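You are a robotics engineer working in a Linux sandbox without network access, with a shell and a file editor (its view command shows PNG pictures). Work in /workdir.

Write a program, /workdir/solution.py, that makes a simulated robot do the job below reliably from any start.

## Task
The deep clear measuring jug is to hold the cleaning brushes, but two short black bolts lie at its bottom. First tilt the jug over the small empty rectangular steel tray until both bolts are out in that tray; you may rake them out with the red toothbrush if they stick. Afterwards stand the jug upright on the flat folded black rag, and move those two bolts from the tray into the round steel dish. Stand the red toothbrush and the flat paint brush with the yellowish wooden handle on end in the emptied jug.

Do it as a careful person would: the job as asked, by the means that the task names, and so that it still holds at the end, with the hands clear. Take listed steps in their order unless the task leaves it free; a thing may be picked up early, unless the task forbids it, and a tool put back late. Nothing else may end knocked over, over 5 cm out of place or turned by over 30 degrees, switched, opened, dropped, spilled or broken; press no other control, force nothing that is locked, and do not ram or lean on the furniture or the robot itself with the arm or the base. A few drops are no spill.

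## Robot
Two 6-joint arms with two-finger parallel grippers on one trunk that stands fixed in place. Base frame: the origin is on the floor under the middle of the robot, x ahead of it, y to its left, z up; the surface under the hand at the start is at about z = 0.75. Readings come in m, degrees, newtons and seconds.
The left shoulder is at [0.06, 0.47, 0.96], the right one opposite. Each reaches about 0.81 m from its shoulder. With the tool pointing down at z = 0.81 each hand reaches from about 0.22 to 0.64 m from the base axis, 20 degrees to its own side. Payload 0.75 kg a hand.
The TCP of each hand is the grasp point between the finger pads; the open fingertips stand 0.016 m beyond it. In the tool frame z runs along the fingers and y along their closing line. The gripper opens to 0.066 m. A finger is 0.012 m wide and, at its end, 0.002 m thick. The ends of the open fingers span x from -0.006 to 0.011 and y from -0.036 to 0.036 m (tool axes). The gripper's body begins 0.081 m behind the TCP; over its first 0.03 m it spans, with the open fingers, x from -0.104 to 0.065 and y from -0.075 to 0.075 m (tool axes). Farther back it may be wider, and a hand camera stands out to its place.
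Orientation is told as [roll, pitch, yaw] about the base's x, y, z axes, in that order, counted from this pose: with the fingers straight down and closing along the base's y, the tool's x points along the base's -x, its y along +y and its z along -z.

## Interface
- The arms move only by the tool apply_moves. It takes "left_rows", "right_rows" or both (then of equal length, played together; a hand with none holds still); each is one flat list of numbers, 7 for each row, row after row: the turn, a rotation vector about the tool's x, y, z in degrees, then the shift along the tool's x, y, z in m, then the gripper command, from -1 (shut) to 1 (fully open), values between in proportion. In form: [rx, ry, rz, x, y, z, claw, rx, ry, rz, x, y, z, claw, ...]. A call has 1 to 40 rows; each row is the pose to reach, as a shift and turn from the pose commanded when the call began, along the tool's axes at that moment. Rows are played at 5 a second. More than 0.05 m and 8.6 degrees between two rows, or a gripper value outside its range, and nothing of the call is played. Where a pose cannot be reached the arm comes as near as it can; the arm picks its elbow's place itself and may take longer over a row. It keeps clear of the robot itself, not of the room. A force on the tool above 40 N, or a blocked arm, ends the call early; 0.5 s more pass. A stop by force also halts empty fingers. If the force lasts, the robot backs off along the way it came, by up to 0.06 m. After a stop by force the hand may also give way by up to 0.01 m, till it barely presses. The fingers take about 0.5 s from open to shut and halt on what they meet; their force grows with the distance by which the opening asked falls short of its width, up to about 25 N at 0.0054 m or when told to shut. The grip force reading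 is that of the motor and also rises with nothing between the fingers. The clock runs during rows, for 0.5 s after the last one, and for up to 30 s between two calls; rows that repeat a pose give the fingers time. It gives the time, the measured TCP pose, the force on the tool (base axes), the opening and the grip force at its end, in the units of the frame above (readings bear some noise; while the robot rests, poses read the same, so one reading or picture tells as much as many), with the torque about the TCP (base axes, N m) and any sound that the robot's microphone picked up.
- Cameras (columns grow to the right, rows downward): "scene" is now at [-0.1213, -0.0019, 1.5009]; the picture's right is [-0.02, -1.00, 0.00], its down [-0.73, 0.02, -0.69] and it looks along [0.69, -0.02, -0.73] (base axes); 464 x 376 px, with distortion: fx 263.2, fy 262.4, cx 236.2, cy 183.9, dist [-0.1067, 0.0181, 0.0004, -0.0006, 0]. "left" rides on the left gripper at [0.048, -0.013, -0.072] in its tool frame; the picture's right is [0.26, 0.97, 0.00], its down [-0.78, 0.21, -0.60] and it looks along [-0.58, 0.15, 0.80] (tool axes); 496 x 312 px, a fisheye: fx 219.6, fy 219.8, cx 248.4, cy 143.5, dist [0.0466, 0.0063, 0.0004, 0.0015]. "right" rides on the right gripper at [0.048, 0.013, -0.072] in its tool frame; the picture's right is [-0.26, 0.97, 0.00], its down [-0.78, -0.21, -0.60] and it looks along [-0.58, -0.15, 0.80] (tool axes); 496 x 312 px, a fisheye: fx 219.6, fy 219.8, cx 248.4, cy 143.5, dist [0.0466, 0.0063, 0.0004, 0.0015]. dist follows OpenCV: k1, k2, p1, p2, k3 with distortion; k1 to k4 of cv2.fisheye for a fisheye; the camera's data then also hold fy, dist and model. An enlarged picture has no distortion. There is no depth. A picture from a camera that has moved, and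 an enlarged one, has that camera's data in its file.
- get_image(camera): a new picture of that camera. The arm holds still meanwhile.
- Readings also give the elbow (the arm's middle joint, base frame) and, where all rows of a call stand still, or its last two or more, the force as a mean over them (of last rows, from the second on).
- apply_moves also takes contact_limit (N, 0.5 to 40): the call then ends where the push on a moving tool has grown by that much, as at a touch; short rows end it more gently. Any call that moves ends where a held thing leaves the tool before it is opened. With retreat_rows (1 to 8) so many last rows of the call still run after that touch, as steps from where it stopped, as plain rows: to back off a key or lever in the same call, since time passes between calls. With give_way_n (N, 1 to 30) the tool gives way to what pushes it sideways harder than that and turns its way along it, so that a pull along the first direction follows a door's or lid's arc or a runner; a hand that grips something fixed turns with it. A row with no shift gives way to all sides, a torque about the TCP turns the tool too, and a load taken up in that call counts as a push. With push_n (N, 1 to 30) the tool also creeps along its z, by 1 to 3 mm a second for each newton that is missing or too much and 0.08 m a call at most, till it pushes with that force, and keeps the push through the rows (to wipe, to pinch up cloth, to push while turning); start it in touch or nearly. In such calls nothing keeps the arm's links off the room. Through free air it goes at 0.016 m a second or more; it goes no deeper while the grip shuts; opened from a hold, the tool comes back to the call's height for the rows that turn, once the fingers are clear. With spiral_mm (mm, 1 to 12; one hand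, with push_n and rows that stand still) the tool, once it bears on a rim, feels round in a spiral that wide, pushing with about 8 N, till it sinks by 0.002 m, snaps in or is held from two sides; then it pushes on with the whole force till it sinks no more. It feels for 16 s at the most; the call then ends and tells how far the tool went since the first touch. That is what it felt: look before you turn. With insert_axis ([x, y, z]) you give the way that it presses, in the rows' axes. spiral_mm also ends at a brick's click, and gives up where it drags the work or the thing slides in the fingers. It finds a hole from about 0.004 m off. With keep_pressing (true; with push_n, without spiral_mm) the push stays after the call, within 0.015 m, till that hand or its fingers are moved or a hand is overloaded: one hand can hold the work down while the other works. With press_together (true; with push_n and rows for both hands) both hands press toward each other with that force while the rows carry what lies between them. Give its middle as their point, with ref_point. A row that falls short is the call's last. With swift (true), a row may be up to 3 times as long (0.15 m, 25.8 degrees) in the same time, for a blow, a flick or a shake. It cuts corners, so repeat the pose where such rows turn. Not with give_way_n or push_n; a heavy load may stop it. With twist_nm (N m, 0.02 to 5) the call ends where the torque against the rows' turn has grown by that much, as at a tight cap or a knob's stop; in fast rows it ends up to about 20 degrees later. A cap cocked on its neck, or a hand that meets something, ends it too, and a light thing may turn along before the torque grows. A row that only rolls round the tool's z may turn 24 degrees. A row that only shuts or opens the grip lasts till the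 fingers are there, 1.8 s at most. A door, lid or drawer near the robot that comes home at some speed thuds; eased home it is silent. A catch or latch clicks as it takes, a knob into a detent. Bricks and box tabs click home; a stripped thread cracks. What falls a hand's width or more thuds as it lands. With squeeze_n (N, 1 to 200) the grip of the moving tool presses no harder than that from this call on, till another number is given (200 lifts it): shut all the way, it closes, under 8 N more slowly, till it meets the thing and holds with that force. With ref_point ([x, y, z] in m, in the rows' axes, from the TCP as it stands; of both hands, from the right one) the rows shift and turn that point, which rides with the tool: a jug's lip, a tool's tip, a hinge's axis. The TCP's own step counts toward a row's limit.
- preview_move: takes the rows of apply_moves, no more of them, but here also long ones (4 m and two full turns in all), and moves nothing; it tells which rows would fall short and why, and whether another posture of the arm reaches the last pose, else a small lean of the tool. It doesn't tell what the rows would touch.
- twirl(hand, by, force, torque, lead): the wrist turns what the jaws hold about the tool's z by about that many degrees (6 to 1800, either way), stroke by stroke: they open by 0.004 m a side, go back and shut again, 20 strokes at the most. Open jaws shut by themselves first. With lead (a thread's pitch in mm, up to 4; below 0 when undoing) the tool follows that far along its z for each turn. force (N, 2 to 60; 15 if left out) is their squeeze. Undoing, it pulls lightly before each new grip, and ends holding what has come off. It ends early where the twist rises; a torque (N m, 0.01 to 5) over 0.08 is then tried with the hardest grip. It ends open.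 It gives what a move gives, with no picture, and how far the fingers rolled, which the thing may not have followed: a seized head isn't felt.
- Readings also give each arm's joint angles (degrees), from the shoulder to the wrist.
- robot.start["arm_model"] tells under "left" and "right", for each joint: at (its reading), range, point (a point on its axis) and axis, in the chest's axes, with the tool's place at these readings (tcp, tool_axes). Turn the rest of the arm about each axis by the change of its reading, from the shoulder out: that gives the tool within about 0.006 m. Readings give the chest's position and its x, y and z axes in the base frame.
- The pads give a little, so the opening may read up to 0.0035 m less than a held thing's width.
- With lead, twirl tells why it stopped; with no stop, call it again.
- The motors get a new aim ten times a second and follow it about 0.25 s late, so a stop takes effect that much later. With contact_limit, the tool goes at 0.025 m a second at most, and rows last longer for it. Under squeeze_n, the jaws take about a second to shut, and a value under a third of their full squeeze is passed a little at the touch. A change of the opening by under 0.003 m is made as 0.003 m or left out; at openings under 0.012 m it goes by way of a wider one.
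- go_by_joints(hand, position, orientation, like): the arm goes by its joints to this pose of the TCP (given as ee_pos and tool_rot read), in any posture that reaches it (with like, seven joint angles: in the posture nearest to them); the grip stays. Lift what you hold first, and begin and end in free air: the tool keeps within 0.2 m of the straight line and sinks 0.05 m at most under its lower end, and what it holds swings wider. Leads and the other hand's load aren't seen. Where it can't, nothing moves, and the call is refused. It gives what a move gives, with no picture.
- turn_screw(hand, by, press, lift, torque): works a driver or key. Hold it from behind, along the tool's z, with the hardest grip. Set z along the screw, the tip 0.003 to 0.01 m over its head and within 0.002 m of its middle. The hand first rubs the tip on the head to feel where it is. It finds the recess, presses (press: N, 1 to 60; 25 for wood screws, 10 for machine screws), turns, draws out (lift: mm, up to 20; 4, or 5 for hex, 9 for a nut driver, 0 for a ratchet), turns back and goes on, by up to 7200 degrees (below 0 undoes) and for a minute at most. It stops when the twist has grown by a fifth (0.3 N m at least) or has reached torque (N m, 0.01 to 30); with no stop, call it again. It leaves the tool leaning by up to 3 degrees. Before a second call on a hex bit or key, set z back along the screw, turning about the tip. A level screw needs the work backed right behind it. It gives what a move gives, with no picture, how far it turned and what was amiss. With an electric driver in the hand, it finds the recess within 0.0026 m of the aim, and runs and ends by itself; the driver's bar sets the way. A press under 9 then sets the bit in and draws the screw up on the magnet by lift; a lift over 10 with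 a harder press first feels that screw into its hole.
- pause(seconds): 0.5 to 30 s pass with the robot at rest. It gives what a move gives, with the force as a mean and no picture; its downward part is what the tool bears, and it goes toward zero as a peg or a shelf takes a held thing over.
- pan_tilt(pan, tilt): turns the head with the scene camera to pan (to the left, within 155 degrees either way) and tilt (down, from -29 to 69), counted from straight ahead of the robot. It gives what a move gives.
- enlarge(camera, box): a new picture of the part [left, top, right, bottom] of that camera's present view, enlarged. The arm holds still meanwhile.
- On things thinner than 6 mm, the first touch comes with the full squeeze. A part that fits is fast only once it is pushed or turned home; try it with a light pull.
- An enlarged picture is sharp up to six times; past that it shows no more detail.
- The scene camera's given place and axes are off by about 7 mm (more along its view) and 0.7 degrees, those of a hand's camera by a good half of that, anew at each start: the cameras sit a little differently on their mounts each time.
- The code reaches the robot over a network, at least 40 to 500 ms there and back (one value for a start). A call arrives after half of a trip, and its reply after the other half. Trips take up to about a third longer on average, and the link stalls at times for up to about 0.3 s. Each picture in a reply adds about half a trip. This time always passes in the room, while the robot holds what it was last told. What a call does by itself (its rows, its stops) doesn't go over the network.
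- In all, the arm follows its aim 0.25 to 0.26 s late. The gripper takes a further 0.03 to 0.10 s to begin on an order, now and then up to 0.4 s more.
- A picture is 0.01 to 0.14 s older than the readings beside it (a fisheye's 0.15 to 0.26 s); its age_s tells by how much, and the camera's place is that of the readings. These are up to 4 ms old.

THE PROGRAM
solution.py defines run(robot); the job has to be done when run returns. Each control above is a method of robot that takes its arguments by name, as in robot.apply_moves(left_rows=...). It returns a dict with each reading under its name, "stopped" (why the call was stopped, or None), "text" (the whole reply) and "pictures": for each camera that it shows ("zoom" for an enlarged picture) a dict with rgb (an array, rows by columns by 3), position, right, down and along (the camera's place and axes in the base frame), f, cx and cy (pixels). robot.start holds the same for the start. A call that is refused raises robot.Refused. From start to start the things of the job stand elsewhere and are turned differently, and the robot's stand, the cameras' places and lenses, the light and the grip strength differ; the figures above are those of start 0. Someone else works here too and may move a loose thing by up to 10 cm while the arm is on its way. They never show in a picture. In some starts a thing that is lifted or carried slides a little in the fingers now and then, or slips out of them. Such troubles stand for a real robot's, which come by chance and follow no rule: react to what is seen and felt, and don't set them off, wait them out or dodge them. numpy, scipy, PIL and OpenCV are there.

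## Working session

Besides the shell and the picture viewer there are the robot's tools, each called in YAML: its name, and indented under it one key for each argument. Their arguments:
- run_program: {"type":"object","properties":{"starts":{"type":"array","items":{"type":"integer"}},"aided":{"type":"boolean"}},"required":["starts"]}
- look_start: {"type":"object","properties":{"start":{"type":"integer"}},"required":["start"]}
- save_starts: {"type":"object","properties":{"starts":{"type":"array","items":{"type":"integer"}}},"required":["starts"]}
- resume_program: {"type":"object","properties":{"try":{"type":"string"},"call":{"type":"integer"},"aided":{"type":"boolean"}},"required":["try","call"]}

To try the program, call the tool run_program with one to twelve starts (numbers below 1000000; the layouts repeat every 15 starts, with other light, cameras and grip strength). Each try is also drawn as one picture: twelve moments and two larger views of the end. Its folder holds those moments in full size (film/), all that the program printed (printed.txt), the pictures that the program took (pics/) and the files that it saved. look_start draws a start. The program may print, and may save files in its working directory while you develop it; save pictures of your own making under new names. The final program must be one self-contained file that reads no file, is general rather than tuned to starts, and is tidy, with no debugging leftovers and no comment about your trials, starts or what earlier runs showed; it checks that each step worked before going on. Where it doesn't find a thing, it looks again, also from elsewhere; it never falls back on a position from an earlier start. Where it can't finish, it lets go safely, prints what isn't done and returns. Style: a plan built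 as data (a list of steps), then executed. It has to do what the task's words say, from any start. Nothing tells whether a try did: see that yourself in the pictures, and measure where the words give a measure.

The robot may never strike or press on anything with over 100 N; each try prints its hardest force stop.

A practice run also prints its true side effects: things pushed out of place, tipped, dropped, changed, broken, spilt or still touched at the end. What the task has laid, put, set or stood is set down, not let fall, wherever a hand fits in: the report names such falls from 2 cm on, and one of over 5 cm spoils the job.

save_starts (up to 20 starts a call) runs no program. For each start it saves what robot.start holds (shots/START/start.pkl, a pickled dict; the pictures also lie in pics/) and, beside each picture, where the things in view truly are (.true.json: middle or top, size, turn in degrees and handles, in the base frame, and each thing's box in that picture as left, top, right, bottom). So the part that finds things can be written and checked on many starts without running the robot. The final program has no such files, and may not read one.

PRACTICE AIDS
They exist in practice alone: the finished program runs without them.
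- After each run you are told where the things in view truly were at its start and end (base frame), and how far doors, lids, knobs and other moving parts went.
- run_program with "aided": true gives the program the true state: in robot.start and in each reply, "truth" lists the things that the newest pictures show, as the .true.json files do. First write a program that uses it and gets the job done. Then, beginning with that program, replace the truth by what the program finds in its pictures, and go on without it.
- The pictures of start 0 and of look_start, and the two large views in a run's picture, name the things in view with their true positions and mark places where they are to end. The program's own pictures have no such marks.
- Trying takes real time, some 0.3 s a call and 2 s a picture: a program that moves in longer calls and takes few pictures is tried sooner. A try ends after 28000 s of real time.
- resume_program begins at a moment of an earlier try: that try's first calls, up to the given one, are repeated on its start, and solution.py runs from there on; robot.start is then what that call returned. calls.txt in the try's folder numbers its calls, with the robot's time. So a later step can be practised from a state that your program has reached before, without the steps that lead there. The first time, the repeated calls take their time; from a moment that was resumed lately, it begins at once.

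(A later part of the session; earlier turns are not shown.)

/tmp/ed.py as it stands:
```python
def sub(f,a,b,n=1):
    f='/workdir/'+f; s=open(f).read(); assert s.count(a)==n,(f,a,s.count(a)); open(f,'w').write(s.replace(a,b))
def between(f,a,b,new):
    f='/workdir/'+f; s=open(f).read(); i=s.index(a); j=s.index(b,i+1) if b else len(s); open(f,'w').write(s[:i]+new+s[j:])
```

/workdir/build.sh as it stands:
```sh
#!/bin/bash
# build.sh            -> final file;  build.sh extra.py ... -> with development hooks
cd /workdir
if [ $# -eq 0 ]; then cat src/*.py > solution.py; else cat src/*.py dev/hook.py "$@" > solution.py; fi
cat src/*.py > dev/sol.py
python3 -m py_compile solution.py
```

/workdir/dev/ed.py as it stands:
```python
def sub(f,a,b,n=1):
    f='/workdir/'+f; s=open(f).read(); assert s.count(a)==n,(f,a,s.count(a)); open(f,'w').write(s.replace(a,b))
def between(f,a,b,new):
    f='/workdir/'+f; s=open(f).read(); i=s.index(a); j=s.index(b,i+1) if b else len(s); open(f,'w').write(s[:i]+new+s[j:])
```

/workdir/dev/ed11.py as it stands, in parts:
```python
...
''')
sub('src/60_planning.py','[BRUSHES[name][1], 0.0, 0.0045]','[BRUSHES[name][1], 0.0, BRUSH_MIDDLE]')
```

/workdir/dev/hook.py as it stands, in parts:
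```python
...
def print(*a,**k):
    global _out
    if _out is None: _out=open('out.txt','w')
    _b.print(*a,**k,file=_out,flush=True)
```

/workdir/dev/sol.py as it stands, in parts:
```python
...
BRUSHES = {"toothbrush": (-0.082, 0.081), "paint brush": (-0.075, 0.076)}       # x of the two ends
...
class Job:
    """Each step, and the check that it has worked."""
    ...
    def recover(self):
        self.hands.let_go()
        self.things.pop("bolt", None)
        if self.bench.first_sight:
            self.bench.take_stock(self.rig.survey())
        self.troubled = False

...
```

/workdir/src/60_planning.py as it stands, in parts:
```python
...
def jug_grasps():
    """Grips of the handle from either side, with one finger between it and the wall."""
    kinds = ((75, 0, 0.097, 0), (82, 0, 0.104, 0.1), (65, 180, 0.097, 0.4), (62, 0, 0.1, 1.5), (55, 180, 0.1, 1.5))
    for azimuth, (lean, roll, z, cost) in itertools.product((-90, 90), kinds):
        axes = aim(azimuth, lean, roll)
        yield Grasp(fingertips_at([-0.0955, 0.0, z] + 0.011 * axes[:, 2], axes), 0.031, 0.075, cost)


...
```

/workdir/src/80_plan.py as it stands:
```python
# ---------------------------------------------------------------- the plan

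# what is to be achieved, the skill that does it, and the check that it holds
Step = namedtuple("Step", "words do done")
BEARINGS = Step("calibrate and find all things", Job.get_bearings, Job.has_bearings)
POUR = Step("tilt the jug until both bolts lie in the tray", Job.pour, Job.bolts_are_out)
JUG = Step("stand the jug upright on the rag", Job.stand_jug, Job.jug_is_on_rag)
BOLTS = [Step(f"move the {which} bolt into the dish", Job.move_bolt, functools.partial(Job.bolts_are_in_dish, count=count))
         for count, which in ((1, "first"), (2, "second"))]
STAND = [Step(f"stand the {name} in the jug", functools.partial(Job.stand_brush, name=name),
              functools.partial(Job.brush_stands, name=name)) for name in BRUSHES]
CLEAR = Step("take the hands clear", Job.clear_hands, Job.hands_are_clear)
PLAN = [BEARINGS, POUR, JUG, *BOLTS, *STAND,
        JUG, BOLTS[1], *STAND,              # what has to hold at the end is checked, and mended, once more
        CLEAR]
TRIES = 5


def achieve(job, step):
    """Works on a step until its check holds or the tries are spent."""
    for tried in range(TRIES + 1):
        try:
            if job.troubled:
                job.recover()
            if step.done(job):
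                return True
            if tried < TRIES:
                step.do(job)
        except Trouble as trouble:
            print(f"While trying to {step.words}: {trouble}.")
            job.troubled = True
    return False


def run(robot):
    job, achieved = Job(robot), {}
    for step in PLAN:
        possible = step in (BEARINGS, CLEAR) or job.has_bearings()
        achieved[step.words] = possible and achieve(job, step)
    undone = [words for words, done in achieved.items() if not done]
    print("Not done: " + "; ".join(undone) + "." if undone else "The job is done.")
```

```bash
cd /workdir && cat src/40_calibration.py; cat dev/hook.py dev/dbg.py
```

```text
# ---------------------------------------------------------------- calibration

Shot = namedtuple("Shot", "arm angles read view")
SCENE_SPREAD = np.array([6, 6, 7, 0.5, 0.5, 0.5])
ARM_SPREAD = np.array([0.5, 0.5, 0.5, 2.5, 2.5, 3.0, 4, 4, 4, 4, 4, 4, 0.3, 0.3, 0.3])
GRAIN_GRID = Grid(BENCH, 0.0015)


def fingertip_edges(opening):
    """Points on the outline of both fingertips, and the outline's direction, in tool axes."""
    points, directions = [], []
    for side in (-1, 1):
        near, far = np.array([[0.0094, side * opening / 2, 0.016], [-0.0011, side * opening / 2, 0.016]])
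        for start, way, shares in ((near, [0.15, side * 0.6, -1], np.linspace(0.003, 0.02, 8)),
                                   (near, far - near, np.linspace(0.2, 0.8, 8)),
                                   (far, [-0.18, 0, -1], np.linspace(0.003, 0.025, 8))):
            points += [start + share * np.array(way) for share in shares]
            directions += [unit(way)] * len(shares)
    return np.array(points), np.array(directions)


def image_normals(view, points, directions):
    pixels = view.project(points)
    along = unit(view.project(points + 1e-4 * directions) - pixels)
    return pixels, np.stack([-along[..., 1], along[..., 0]], -1)


def find_camera_shift(shots, opening):
    """How far the hand camera sits off its given place, in mm, judged by the fingertips in its view."""
    grey = blur(np.percentile([s.view.log_grey for s in shots], 80, axis=0).astype(np.float32), 0.7)
    view = View(shots[0].view.picture, shots[0].read.inverse() @ shots[0].view.pose)
    points, directions = fingertip_edges(opening)

    def steps(shifts, offsets):
        pixels, normals = image_normals(view, points - 1e-3 * shifts[:, None], directions)
        there = pixels[:, :, None] + offsets[:, None] * normals[:, :, None]
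        ahead, behind = (pick_pixels(grey, (there + s * normals[:, :, None]).reshape(len(shifts), -1, 2))
                         for s in (1.0, -1.0))
        return pixels, normals, np.abs(ahead - behind).reshape(there.shape[:3])

    trials = np.array(list(itertools.product(np.arange(-14, 14.1), np.arange(-14, 14.1), np.arange(-15, 16, 1.5))))
    shift = trials[np.minimum(steps(trials, np.zeros(1))[2], 0.4).sum((1, 2)).argmax()]
    offsets = np.arange(-3, 3.01, 0.1)
    for _ in range(2):
        pixels, normals, strength = (a[0] for a in steps(shift[None], offsets))
        edge = pixels + offsets[strength.argmax(1), None] * normals
        shift = least_squares(lambda s: ((view.project(points - 1e-3 * s) - edge) * normals).sum(1),
                              shift, loss="soft_l1", f_scale=0.5).x
    return shift


def bench_grain(view):
    """The fine mottle of the bare bench as seen from above, with strong edges left out."""
    grid = GRAIN_GRID
    grey, known = view.flatten(view.log_grey, grid, TABLE)
    way = grid.points(TABLE) - view.pose.p
    known &= (way ** 2).sum(2) / (view.pose.p[2] - TABLE) < 0.0045 * view.focal[0]
    known &= grey > np.log(45.0)
    mask = known.astype(np.float32)
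    rough = np.abs(blur_within(grey, mask, 1.2) - blur_within(grey, mask, 4)) > 0.06
    edges = cv2.morphologyEx(rough.astype(np.uint8) & known, cv2.MORPH_OPEN, np.ones((2, 2), np.uint8))
    mask *= 1 - cv2.dilate(edges, disc(3))
    grain = blur_within(grey, mask, 1.2) - blur_within(grey, mask, 4)
    return grain / np.sqrt(blur_within(grain * grain, mask, 4) + 0.004 ** 2) * mask, mask


def grain_map(views):
    total, weight = 0.0, 1e-6
    for view in views:
        grain, mask = bench_grain(view)
        total, weight = total + grain * mask, weight + mask
    return (total / weight).astype(np.float32)


def match_grain(bench, view, reach):
    """Pairs of a ray of the view, in camera axes, and the point of the bench map that it shows."""
    half = 14
    grain, mask = bench_grain(view)
    cover = cv2.blur(mask, (2 * half + 1, 2 * half + 1))
    edge, pairs = half + reach, []
    for i, j in itertools.product(*(range(edge, n - edge, 11) for n in grain.shape)):
        if cover[i, j] < 0.7:
            continue
        fit = cv2.matchTemplate(bench[i - edge:i + edge + 1, j - edge:j + edge + 1],
                                grain[i - half:i + half + 1, j - half:j + half + 1], cv2.TM_CCOEFF_NORMED)
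        _, best, _, (b, a) = cv2.minMaxLoc(fit)
        if best > 0.45 and 0 < a < 2 * reach and 0 < b < 2 * reach:
            da = (fit[a + 1, b] - fit[a - 1, b]) / (4 * best - 2 * (fit[a + 1, b] + fit[a - 1, b]) + 1e-9)
            db = (fit[a, b + 1] - fit[a, b - 1]) / (4 * best - 2 * (fit[a, b + 1] + fit[a, b - 1]) + 1e-9)
            pairs.append([i, j, i + a + da - reach, j + b + db - reach])
    pairs = np.array(pairs).reshape(-1, 4)
    seen, mapped = (np.c_[GRAIN_GRID.place(*pairs[:, k:k + 2].T), np.full(len(pairs), TABLE)] for k in (0, 2))
    return (seen - view.pose.p) @ view.pose.R, mapped


def adjusted(pose, change):
    """A pose shifted by three mm values and turned by three degree values."""
    return Pose(pose.p + change[:3] * 1e-3, turn(change[3:6]) @ pose.R)


def agreeing_pairs(pose, rays, mapped):
    """Keeps the largest set of pairs that one small correction of the camera pose explains."""
    def misses(change):
        camera = adjusted(pose, change)
        return (meet_level(camera.p, rays @ camera.R.T) - mapped)[:, :2] * 1e3

    if len(rays) < 15:
        return rays[:0], mapped[:0]
    spread = np.array([15, 15, 15, 3, 3, 4.0])
    first = misses(np.zeros(6))
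    slope = np.stack([(misses(0.01 * axis) - first) / 0.01 for axis in np.eye(6)], -1)
    chance, guesses = np.random.default_rng(0), []
    for _ in range(600):
        three = chance.choice(len(rays), 3, replace=False)
        guesses.append(np.linalg.lstsq(np.r_[slope[three].reshape(6, 6), np.diag(1 / spread)],
                                       np.r_[-first[three].ravel(), np.zeros(6)], rcond=None)[0])
    change = max(guesses, key=lambda g: np.exp(-((first + slope @ g) ** 2).sum(1) / 10).sum())
    for limit in (6.0, 3.5, 2.5):
        good = np.linalg.norm(misses(change), axis=1) < limit
        change = least_squares(lambda c: np.r_[misses(c)[good].ravel(), c / spread], change).x
    good &= good.sum() >= 15
    return rays[good], mapped[good]


def calibrate(scene_views, shots, camera_shifts):
    """Errors of the head camera and of each arm that make all pictures of the bench agree.

    Returns them with the number of pairs in each shot that they explain.
    """
    bench, eye = grain_map(scene_views), scene_views[0].pose
    blocks = {name: slice(6 + 15 * k, 21 + 15 * k) for k, name in enumerate(HANDS)}
    spread, expected = np.r_[SCENE_SPREAD, ARM_SPREAD, ARM_SPREAD], np.zeros(36)
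    for name, shift in camera_shifts.items():
        expected[blocks[name]][9:12], spread[blocks[name]][9:12] = shift, 0.7

    def camera(shot, x):
        return shot.arm.camera_pose(shot.angles, shot.read, shot.view.pose, x[blocks[shot.arm.name]])

    def on_map(shot, x):
        return eye @ adjusted(eye, x[:6]).inverse() @ camera(shot, x)

    def misses(shot, rays, mapped, x):
        hand, head = camera(shot, x), adjusted(eye, x[:6])
        there = meet_level(head.p, (mapped - eye.p) @ eye.R @ head.R.T)
        return (meet_level(hand.p, rays @ hand.R.T) - there)[:, :2] * 1e3

    def cost(x, pairs, softness):
        parts = [(x - expected) / spread]
        for shot, (rays, mapped) in zip(shots, pairs):
            miss = misses(shot, rays, mapped, x)
            damped = miss / np.sqrt(1 + (miss ** 2).sum(1, keepdims=True) / softness ** 2)
            parts.append(damped.ravel() * 4 / math.sqrt(len(rays) + 30))
        return np.concatenate(parts)

    x = expected.copy()
    for reach in (40, 10, 6):
        views = [View(shot.view.picture, on_map(shot, x)) for shot in shots]
        pairs = [agreeing_pairs(view.pose, *match_grain(bench, view, reach)) for view in views]
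        for softness in (30.0, 6.0, 2.0) if reach > 10 else (2.0,):
            x = least_squares(cost, x, args=(pairs, softness), x_scale=spread, ftol=1e-5).x
    support = [int((np.linalg.norm(misses(shot, *pair, x), axis=1) < 3.0).sum()) for shot, pair in zip(shots, pairs)]
    return x[:6], {name: x[block] for name, block in blocks.items()}, support




# ---- development only
import pickle as _pk, time as _time
_LOG=[]
np.set_printoptions(suppress=True,linewidth=200,precision=3)
_call=Rig.call
def _logged(self,control,**a):
    r=_call(self,control,**a); _logged.n+=1
    if control in('apply_moves','go_by_joints'):
        for h in HANDS:
            if h+'_rows' in a or a.get('hand')==h:
                arm=self.arms[h]; P=arm.pose
                print(f"  #{_logged.n} t={r['clock']} {h[0]} n={len(a.get(h+'_rows',[]))//7} p={P.p.round(4)} z={P.R[:,2].round(2)} q={arm.angles.round()} w={r[h+'_gripper_width']} gf={r[h+'_finger_force']} F={r[h+'_ft_force']}",
                      *[l for l in r['text'].split('\n') if not l.startswith(('left_','right_','chest','head','clock','left joints','right joints'))])
    if r.get('pictures'):
        cam=a['camera']; pic=next(iter(r['pictures'].values())); e=self.eye(cam)
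        _LOG.append(dict(n=_logged.n,cam=cam,pic=pic,eye=(e.p,e.R),truth=r.get('truth'),tag=_logged.tag,
                         read={k:v for k,v in self.reading.items() if k not in('pictures','truth','text')},
                         errors={h:x.errors.copy() for h,x in self.arms.items()},head=self.head_error.copy()))
    return r
_logged.n=0; _logged.tag=''
Rig.call=_logged
_calibrate=calibrate
def calibrate(views,shots,shifts):
    t=_time.process_time(); out=_calibrate(views,shots,shifts)
    print('shifts',shifts,'\nhead',out[0].round(2),'\nright',out[1]['right'].round(2),'\nleft',out[1]['left'].round(2),'\nsupport',out[2],'cpu',round(_time.process_time()-t,1))
    return out
def _save(): _pk.dump(_LOG,open('log.pkl','wb'))
import builtins as _b
_out=None
def print(*a,**k):
    global _out
    if _out is None: _out=open('out.txt','w')
    _b.print(*a,**k,file=_out,flush=True)


# ---- development: tracing of the job
def _P(p): return f"({p.p[0]:.3f},{p.p[1]:.3f},{p.p[2]:.3f} yaw {p.yaw:.0f} tilt {p.tilt:.0f})"
def _wrap(cls,name):
    f=getattr(cls,name)
    def g(self,*a,**k):
        old=_logged.tag; _logged.tag=name+''.join(' '+x for x in a if isinstance(x,str))+''.join(' '+x.name for x in a if isinstance(x,Hold))
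        t=_time.process_time(); print(f'> {_logged.tag}')
        h0=getattr(self,'hold',None)
        try: r=f(self,*a,**k)
        finally: tag,_logged.tag=_logged.tag,old
        if name=='check_hold':
            d=h0.grasp.pose.inverse()@self.hold.grasp.pose
            print('   seat change mm',((d(TIP)-TIP)*1e3).round(1),'deg',turn_vector(d.R).round(1))
        if name=='count_bolts': print('   bolts',a[0],[_P(b) for b in self.bolts[a[0]]])
        if name in('finds_again','finds_bolt_again','take','sees_standing') and not r: print('   NO',tag)
        if _time.process_time()-t>8: print(f'< {tag} cpu {_time.process_time()-t:.0f}')
        return r
    setattr(cls,name,g)
for _c,_s in((Bench,'finds_again locate take_stock count_bolts finds_bolt_again stray_bolts sees_standing'),(Hands,'check_hold take bring put fetch let_go'),(Job,'recover pour stand_jug move_bolt stand_brush')):
    for _n in _s.split(): _wrap(_c,_n)
_spot=Bench.spot
def _spot2(self,views,name,*a,**k):
    r=_spot(self,views,name,*a,**k); print('   spot',name,len(views),_P(r[0]),round(float(r[1]),2)); return r
Bench.spot=_spot2
_sure=sure_bolts
def sure_bolts(c):
    r=_sure(c); rest=[b.score for b in c if all(bolts_apart(b,o) for o in r)]
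    print('   sure',[round(float(b.score),2) for b in r],'next',round(float(max(rest,default=0)),2)); return r
_fs=find_standing
def find_standing(v,name,jug):
    p,s=_fs(v,name,jug); print('   standing',name,len(v),round(float(s),2),'foot',((p([BRUSHES[name][1],0,0.0045])-jug.p)*1e3).round(),'lean',round(math.degrees(math.acos(-p.R[2,0]))),'toward',round(bearing(-p.R[:,0]))); return p,s
_look=Rig.look
def _look2(self,*a,**k):
    v=_look(self,*a,**k); _LOG[-1]['free']=np.packbits(v.free); 
    if _JOB: j=_JOB[0]; h=j.hands.hold; _LOG[-1]['things']={n:(p.p,p.R) for n,p in j.things.items()}; _LOG[-1]['hold']=h and (h.arm.name,h.name,h.grasp.pose.p,h.grasp.pose.R,h.arm.pose.p,h.arm.pose.R)
    return v
Rig.look=_look2
_JOB=[]
_init=Job.__init__
def _init2(self,robot): _init(self,robot); _JOB[:]=[self]
Job.__init__=_init2
_run=run
def run(robot):
    import traceback
    try: _run(robot)
    except Exception: print(traceback.format_exc()); raise
    finally:
        print('END clock',_JOB[0].rig.reading['clock'],'calls',_logged.n,'pictures',len(_LOG),'cpu',round(_time.process_time())); _save()
        _out.close(); _b.print(*[l for l in open('out.txt').read().split('\n') if l.startswith(('While','Not done','The ','END'))],sep='\n')
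```

```bash
cd /workdir/dev && cat p4.py; cat mv.py; ls; ls ../runs | tail -30
```

```text
from p3 import *
rng=np.random.default_rng(int(sys.argv[1]))
def moved(th,n):
    for _ in range(200):
        p=lying(*(th[n].p[:2]+rng.uniform(0.03,0.1)*heading(rng.uniform(0,360))[:2]),th[n].yaw+rng.uniform(-30,30))
        room=Room([(m,q) for m,q in th.items() if m!=n]); pts=p(SOLIDS[n])
        if room.clearance(pts)>0.01 and pts[:,0].min()>0.22: return p
    return th[n]
for it in range(int(sys.argv[2])):
    s=rng.integers(15); th=layout(s); home=th['jug'].p; n=['jug','jug','tray','dish','rag'][it%5]; old=th[n].p; th[n]=moved(th,n); out=[]
    out.append(tryplan(th,'jug',pouring_ways(th['tray'],125),home)[0])
    r,j,_=tryplan(th,'jug',rag_ways(th['rag']),home); out.append(r); th['jug']=j or th['jug']
    if n in('tray','dish'):
        for k in range(2):
            th['bolt']=th['tray']@lying(rng.uniform(-.1,.1),rng.uniform(-.065,.065),rng.uniform(0,360),0.002); out.append(tryplan(th,'bolt',basin_ways('dish',th['dish']),home)[0]); del th['bolt']
    if n=='rag':
        for b in BRUSHES: out.append(tryplan(th,b,jug_ways(th['jug'],b),home)[0])
    print(s,n,old[:2],'->',th[n].p[:2],out,flush=True)
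from data import *
for run in sorted(sum((glob.glob(f'/workdir/runs/{p}*') for p in sys.argv[1:]),[])):
    try: L=log(run[9:])
    except Exception: continue
    last={}; held={}
    for e in L:
        h=e.get('hold')
        if h: held[NAMES[h[1]]]=e['n']
        for t in e['truth'] or []:
            n=t['name']
            if n not in NAMES.values() or 'bolt' in n: continue
            cur=(np.array(t['centre']),t['yaw'],e['n'])
            if n in last and held.get(n,-1)<last[n][2] and np.linalg.norm(cur[0]-last[n][0])>0.008:
                print(run[14:],e['n'],e['tag'],n[:13],last[n][0],last[n][1],'->',cur[0],cur[1],'d',round(np.linalg.norm(cur[0]-last[n][0]),3))
            last[n]=cur
b0.py
b1.py
b2.py
b3.py
b4.py
b5.py
b6.py
b7.py
ba.py
bd.py
bolts.pkl
c1.py
c2.py
c3.py
c4.py
c5.py
cands.pkl
core0.py
data.py
dbg.py
ds.py
e1.py
e10.py
e11.py
e2.py
e3.py
e4.py
e5.py
e6.py
e7.py
e8.py
e9.py
ed.py
ed1.py
ed10.py
ed11.py
ed12.py
ed2.py
ed3.py
ed4.py
ed5.py
ed6.py
ed7.py
ed8.py
ed9.py
ev.py
ev2.py
exp_body.py
g1.py
g2.py
g3.py
h1.py
h2.py
h3.py
hook.py
j1.py
j2.py
mkjug.py
mv.py
o1.txt
o2.txt
ov2.py
over.py
p1.py
p2.py
p3.py
p4.py
p5.py
reg.py
show.py
sl.py
sol.py
t1.py
t2.py
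t3.py
t4.py
t5.py
tjug.py
tr.py
truthbolts.py
viz.py
w1.py
w2.py
020_start4
020_start5
020_start8
020_start9
021_start21
021_start22
021_start23
021_start24
021_start25
021_start26
021_start27
021_start28
021_start31
021_start32
021_start33
021_start34
022_start0
023_start35
023_start36
023_start37
023_start38
023_start39
023_start40
023_start41
023_start42
023_start43
023_start44
023_start45
023_start47
024_start0
```

```bash
cd /workdir/dev && export OMP_NUM_THREADS=1 OPENBLAS_NUM_THREADS=1; cat p3.py; python3 mv.py 019 020 021 023 2>&1 | tail -40
```

```text
from p2 import *
import sol
def tryplan(th,name,ways,home):
    t0=time.time(); room=Room([(n,p) for n,p in th.items() if n!=name]); out='direct'; th=dict(th)
    for k in range(2):
        starts=rated_holds(arms,name,from_above([(th[name],0)]),room,shape=bare)
        if not starts: return 'NOSTART',None,time.time()-t0
        h,m=best_hold(starts,ways,room)
        if m>2.3 or k: break
        d=best_detour(starts,rated_holds(arms,name,ways,room,max(0,m-1.0)),spare_ways(name,home,room),room)
        if not d: break
        th[name]=d[1][-1]; out=f'detour(c{d[0].grasp.cost:.1f})'
    if not h: return 'NOFINISH '+out,None,time.time()-t0
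    w,f=best_way([h],ways,room)
    return f'{out} m{m:.1f}',w[-1],time.time()-t0
def free_spot(th,name,p):
    room=Room([(n,q) for n,q in th.items() if n!=name and n!='rag']); pts=p(SOLIDS[name])
    return room.clearance(pts)>0.003 and pts[:,0].min()>0.215 and not any(rests_on(n,th[n],p.p) for n in('tray','dish','jug') if n!=name)
if __name__=='__main__':
  rng=np.random.default_rng(int(sys.argv[1]))
  for it in range(int(sys.argv[2])):
    s=rng.integers(15); th=layout(s); home=th['jug'].p
    r,th['jug'],t=tryplan(th,'jug',rag_ways(th['rag']),home)
    for k in range(4):
        b=list(BRUSHES)[k%2]
        while True:
            if k<2: p=lying(*(th['jug'].p[:2]+rng.uniform(0.05,0.18)*heading(rng.uniform(0,360))[:2]),rng.uniform(0,360))
            else: p=lying(rng.uniform(0.25,0.55),rng.uniform(-0.3,0.2),rng.uniform(0,360))
            if free_spot(th,b,p): break
        t2=dict(th); t2[b]=p
        r,_,t=tryplan(t2,b,jug_ways(th['jug'],b),home)
        print(s,b[:5],p.p[:2],round(p.yaw),'jug',th['jug'].p[:2],round(th['jug'].yaw),r,f'{t:.0f}s',flush=True)
019_start0 160 sight dish small steel t [ 0.43  -0.381  0.766] -90.0 -> [ 0.434 -0.374  0.766] -90.0 d 0.008
019_start0 198 recover old toothbrus [ 0.34  -0.191  0.757] -90.0 -> [ 0.354 -0.181  0.757] -89.0 d 0.017
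019_start0 236 sight paint brush parts brush [ 0.27  -0.205  0.754] -125.0 -> [ 0.329 -0.161  0.754] -125.0 d 0.074
019_start0 237 sight paint brush parts brush [ 0.329 -0.161  0.754] -125.0 -> [ 0.336 -0.156  0.754] -124.0 d 0.009
019_start0 279 recover parts brush [ 0.344 -0.096  0.754] -98.0 -> [0.29  0.656 1.046] 34.0 d 0.809
019_start0 287 peek parts brush [0.29  0.656 1.047] 34.0 -> [0.109 0.513 0.004] -64.0 d 1.068
019_start2 169 sight dish small steel t [ 0.431 -0.38   0.766] -90.0 -> [ 0.441 -0.377  0.766] -90.0 d 0.01
019_start2 204 recover old toothbrus [ 0.34  -0.191  0.757] -90.0 -> [0.287 0.66  1.047] 34.0 d 0.901
019_start2 212 peek old toothbrus [0.287 0.661 1.047] 34.0 -> [0.073 0.459 0.006] -63.0 d 1.082
020_start10 287 sight jug old toothbrus [0.332 0.121 0.84 ] -71.0 -> [0.324 0.075 0.833] 79.0 d 0.047
021_start24 255 finds_again paint brush parts brush [ 0.257 -0.156  0.754] -93.0 -> [ 0.304 -0.129  0.754] -87.0 d 0.054
021_start31 244 recover old toothbrus [ 0.435 -0.074  0.757] -34.0 -> [ 0.428 -0.07   0.757] -34.0 d 0.008
023_start35 191 finds_again toothbrush old toothbrus [0.295 0.038 0.757] 0.0 -> [ 0.34  -0.023  0.757] 3.0 d 0.076
023_start35 192 finds_again toothbrush old toothbrus [ 0.34  -0.023  0.757] 3.0 -> [ 0.354 -0.04   0.757] 2.0 d 0.022
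023_start36 230 finds_again paint brush parts brush [ 0.276 -0.107  0.754] 90.0 -> [ 0.318 -0.066  0.754] 88.0 d 0.059
023_start36 231 finds_again paint brush parts brush [ 0.318 -0.066  0.754] 88.0 -> [ 0.335 -0.049  0.754] 87.0 d 0.024
023_start38 231 finds_again paint brush parts brush [ 0.248 -0.297  0.754] -89.0 -> [ 0.263 -0.239  0.754] -85.0 d 0.06
023_start38 232 finds_again paint brush parts brush [ 0.263 -0.239  0.754] -85.0 -> [ 0.268 -0.222  0.754] -85.0 d 0.018
023_start40 258 finds_again paint brush parts brush [ 0.28  -0.257  0.754] -90.0 -> [ 0.262 -0.2    0.754] -94.0 d 0.06
023_start44 245 finds_again toothbrush old toothbrus [ 0.34  -0.092  0.757] -90.0 -> [ 0.421 -0.079  0.757] -61.0 d 0.082
```

```bash
cd /workdir && cat > dev/ed13.py <<'EOF'
from ed import *
sub('src/60_planning.py','''    kinds = ((75, 0, 0.097, 0), (82, 0, 0.104, 0.1), (65, 180, 0.097, 0.4), (62, 0, 0.1, 1.5), (55, 180, 0.1, 1.5))
''','''    kinds = ((75, 0, 0.097, 0), (82, 0, 0.104, 0.1), (65, 180, 0.097, 0.4))
''')
open('/workdir/src/80_plan.py','w').write('''# ---------------------------------------------------------------- the plan

# what is to be achieved, the skill that does it, the check that it holds, and the steps that have to hold first
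Step = namedtuple("Step", "words do done needs")
BEARINGS = Step("calibrate and find all things", Job.get_bearings, Job.has_bearings, [])
POUR = Step("tilt the jug until both bolts lie in the tray", Job.pour, Job.bolts_are_out, [BEARINGS])
JUG = Step("stand the jug upright on the rag", Job.stand_jug, Job.jug_is_on_rag, [POUR])
BOLTS = [Step(f"move the {which} bolt into the dish", Job.move_bolt,
              functools.partial(Job.bolts_are_in_dish, count=count), [POUR])
         for count, which in ((1, "first"), (2, "second"))]
STAND = [Step(f"stand the {name} in the jug", functools.partial(Job.stand_brush, name=name),
              functools.partial(Job.brush_stands, name=name), [POUR, JUG])
         for name in BRUSHES]
CLEAR = Step("take the hands clear", Job.clear_hands, Job.hands_are_clear, [])
PLAN = [BEARINGS, POUR, JUG, *BOLTS, *STAND,
        JUG, BOLTS[1], *STAND,              # what has to hold at the end is checked, and mended, once more
        CLEAR]
TRIES = 5


def achieve(job, step):
    """Works on a step until its check holds or the tries are spent."""
    for tried in range(TRIES + 1):
        try:
            if job.troubled:
                job.recover()
            if step.done(job):
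                return True
            if tried < TRIES:
                step.do(job)
        except Exception as trouble:        # whatever has gone wrong, the hands still have to let go safely
            print(f"While trying to {step.words}: {trouble}.")
            job.troubled = True
    return False


def run(robot):
    job, achieved = Job(robot), {}
    for step in PLAN:
        achieved[step.words] = all(achieved[need.words] for need in step.needs) and achieve(job, step)
    undone = [words for words, done in achieved.items() if not done]
    print("Not done: " + "; ".join(undone) + "." if undone else "The job is done.")
''')
EOF
cd dev && python3 ed13.py && cd .. && grep -h -A6 "> count_bolts tray" runs/02[13]_*/out.txt | head -0; for d in runs/021_* runs/023_*; do echo -n "$d: "; awk '/> count_bolts tray/{c++} c==1 && /sure|bolts tray/{printf "%s | ", $0} c==1&&/   bolts tray/{exit}' $d/out.txt | sed 's/  */ /g; s/> count_bolts tray |//; s/tilt 0//g'; echo; done
```

```text
runs/021_start21:  sure [1.27, 1.25] next 0.53 | bolts tray ['(0.425,-0.235,0.752 yaw -62 )', '(0.495,-0.232,0.752 yaw 92 )'] | 
runs/021_start22:  sure [1.21, 1.16] next 0.46 | bolts tray ['(0.425,-0.293,0.752 yaw 12 )', '(0.428,-0.267,0.752 yaw -111 )'] | 
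runs/021_start23:  sure [1.23, 1.21] next 0.47 | bolts tray ['(0.428,-0.404,0.752 yaw 22 )', '(0.438,-0.350,0.752 yaw 165 )'] | 
runs/021_start24:  sure [1.22, 0.93] next 0.61 | bolts tray ['(0.402,-0.298,0.752 yaw -88 )', '(0.427,-0.338,0.752 yaw -15 )'] | 
runs/021_start25:  sure [1.25, 1.23] next 0.62 | bolts tray ['(0.400,-0.366,0.752 yaw -22 )', '(0.437,-0.361,0.752 yaw -64 )'] | 
runs/021_start26:  sure [1.17, 0.85] next 0.52 | bolts tray ['(0.346,-0.132,0.752 yaw -152 )', '(0.405,-0.160,0.752 yaw -2 )'] | 
runs/021_start27:  sure [1.16, 0.81] next 0.49 | bolts tray ['(0.419,-0.324,0.752 yaw -35 )', '(0.428,-0.316,0.752 yaw 3 )'] | 
runs/021_start28:  sure [1.19, 0.91] next 0.49 | bolts tray ['(0.426,-0.357,0.752 yaw -44 )', '(0.437,-0.375,0.752 yaw 11 )'] | 
runs/021_start31:  sure [1.25, 1.2] next 0.54 | bolts tray ['(0.423,-0.283,0.752 yaw -22 )', '(0.417,-0.245,0.752 yaw -24 )'] | 
runs/021_start32:  sure [1.3, 1.24] next 0.51 | bolts tray ['(0.352,-0.371,0.752 yaw -117 )', '(0.415,-0.402,0.752 yaw 16 )'] | 
runs/021_start33:  sure [1.23, 0.79] next 0.53 | bolts tray ['(0.433,-0.282,0.752 yaw -13 )', '(0.404,-0.286,0.752 yaw -21 )'] | 
runs/021_start34:  sure [1.16, 1.15] next 0.47 | bolts tray ['(0.437,-0.258,0.752 yaw -104 )', '(0.423,-0.274,0.752 yaw 94 )'] | 
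runs/023_start35:  sure [1.24, 1.22] next 0.53 | bolts tray ['(0.403,-0.267,0.752 yaw -12 )', '(0.435,-0.300,0.752 yaw 22 )'] | 
runs/023_start36:  sure [1.23, 1.18] next 0.61 | bolts tray ['(0.478,-0.251,0.752 yaw -127 )', '(0.467,-0.292,0.752 yaw 39 )'] | 
runs/023_start37:  sure [1.18, 1.12] next 0.48 | bolts tray ['(0.430,-0.289,0.752 yaw -6 )', '(0.447,-0.314,0.752 yaw 81 )'] | 
runs/023_start38:  sure [1.23, 1.22] next 0.54 | bolts tray ['(0.398,-0.361,0.752 yaw -31 )', '(0.429,-0.356,0.752 yaw -34 )'] | 
runs/023_start39:  sure [1.25, 1.24] next 0.5 | bolts tray ['(0.410,-0.340,0.752 yaw 177 )', '(0.440,-0.325,0.752 yaw -27 )'] | 
runs/023_start40:  sure [1.2, 1.2] next 0.53 | bolts tray ['(0.441,-0.351,0.752 yaw -60 )', '(0.441,-0.407,0.752 yaw 43 )'] | 
runs/023_start41:  sure [1.23, 1.18] next 0.63 | bolts tray ['(0.388,-0.155,0.752 yaw -26 )', '(0.420,-0.185,0.752 yaw 30 )'] | 
runs/023_start42:  sure [1.25, 1.23] next 0.59 | bolts tray ['(0.422,-0.335,0.752 yaw -58 )', '(0.432,-0.320,0.752 yaw -24 )'] | 
runs/023_start43:  sure [1.24, 1.21] next 0.5 | bolts tray ['(0.471,-0.377,0.752 yaw 105 )', '(0.435,-0.401,0.752 yaw -9 )'] | 
runs/023_start44:  sure [1.22, 0.92] next 0.7 | bolts tray ['(0.414,-0.252,0.752 yaw 7 )', '(0.412,-0.272,0.752 yaw -1 )'] | 
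runs/023_start45:  sure [1.22, 1.14] next 0.47 | bolts tray ['(0.422,-0.406,0.752 yaw 104 )', '(0.464,-0.364,0.752 yaw -121 )'] | 
runs/023_start47:  sure [1.25, 1.21] next 0.49 | bolts tray ['(0.410,-0.404,0.752 yaw -43 )', '(0.438,-0.362,0.752 yaw -142 )'] | 
```

```bash
cd /workdir && ./build.sh dev/dbg.py
```

```text
(no output)
```

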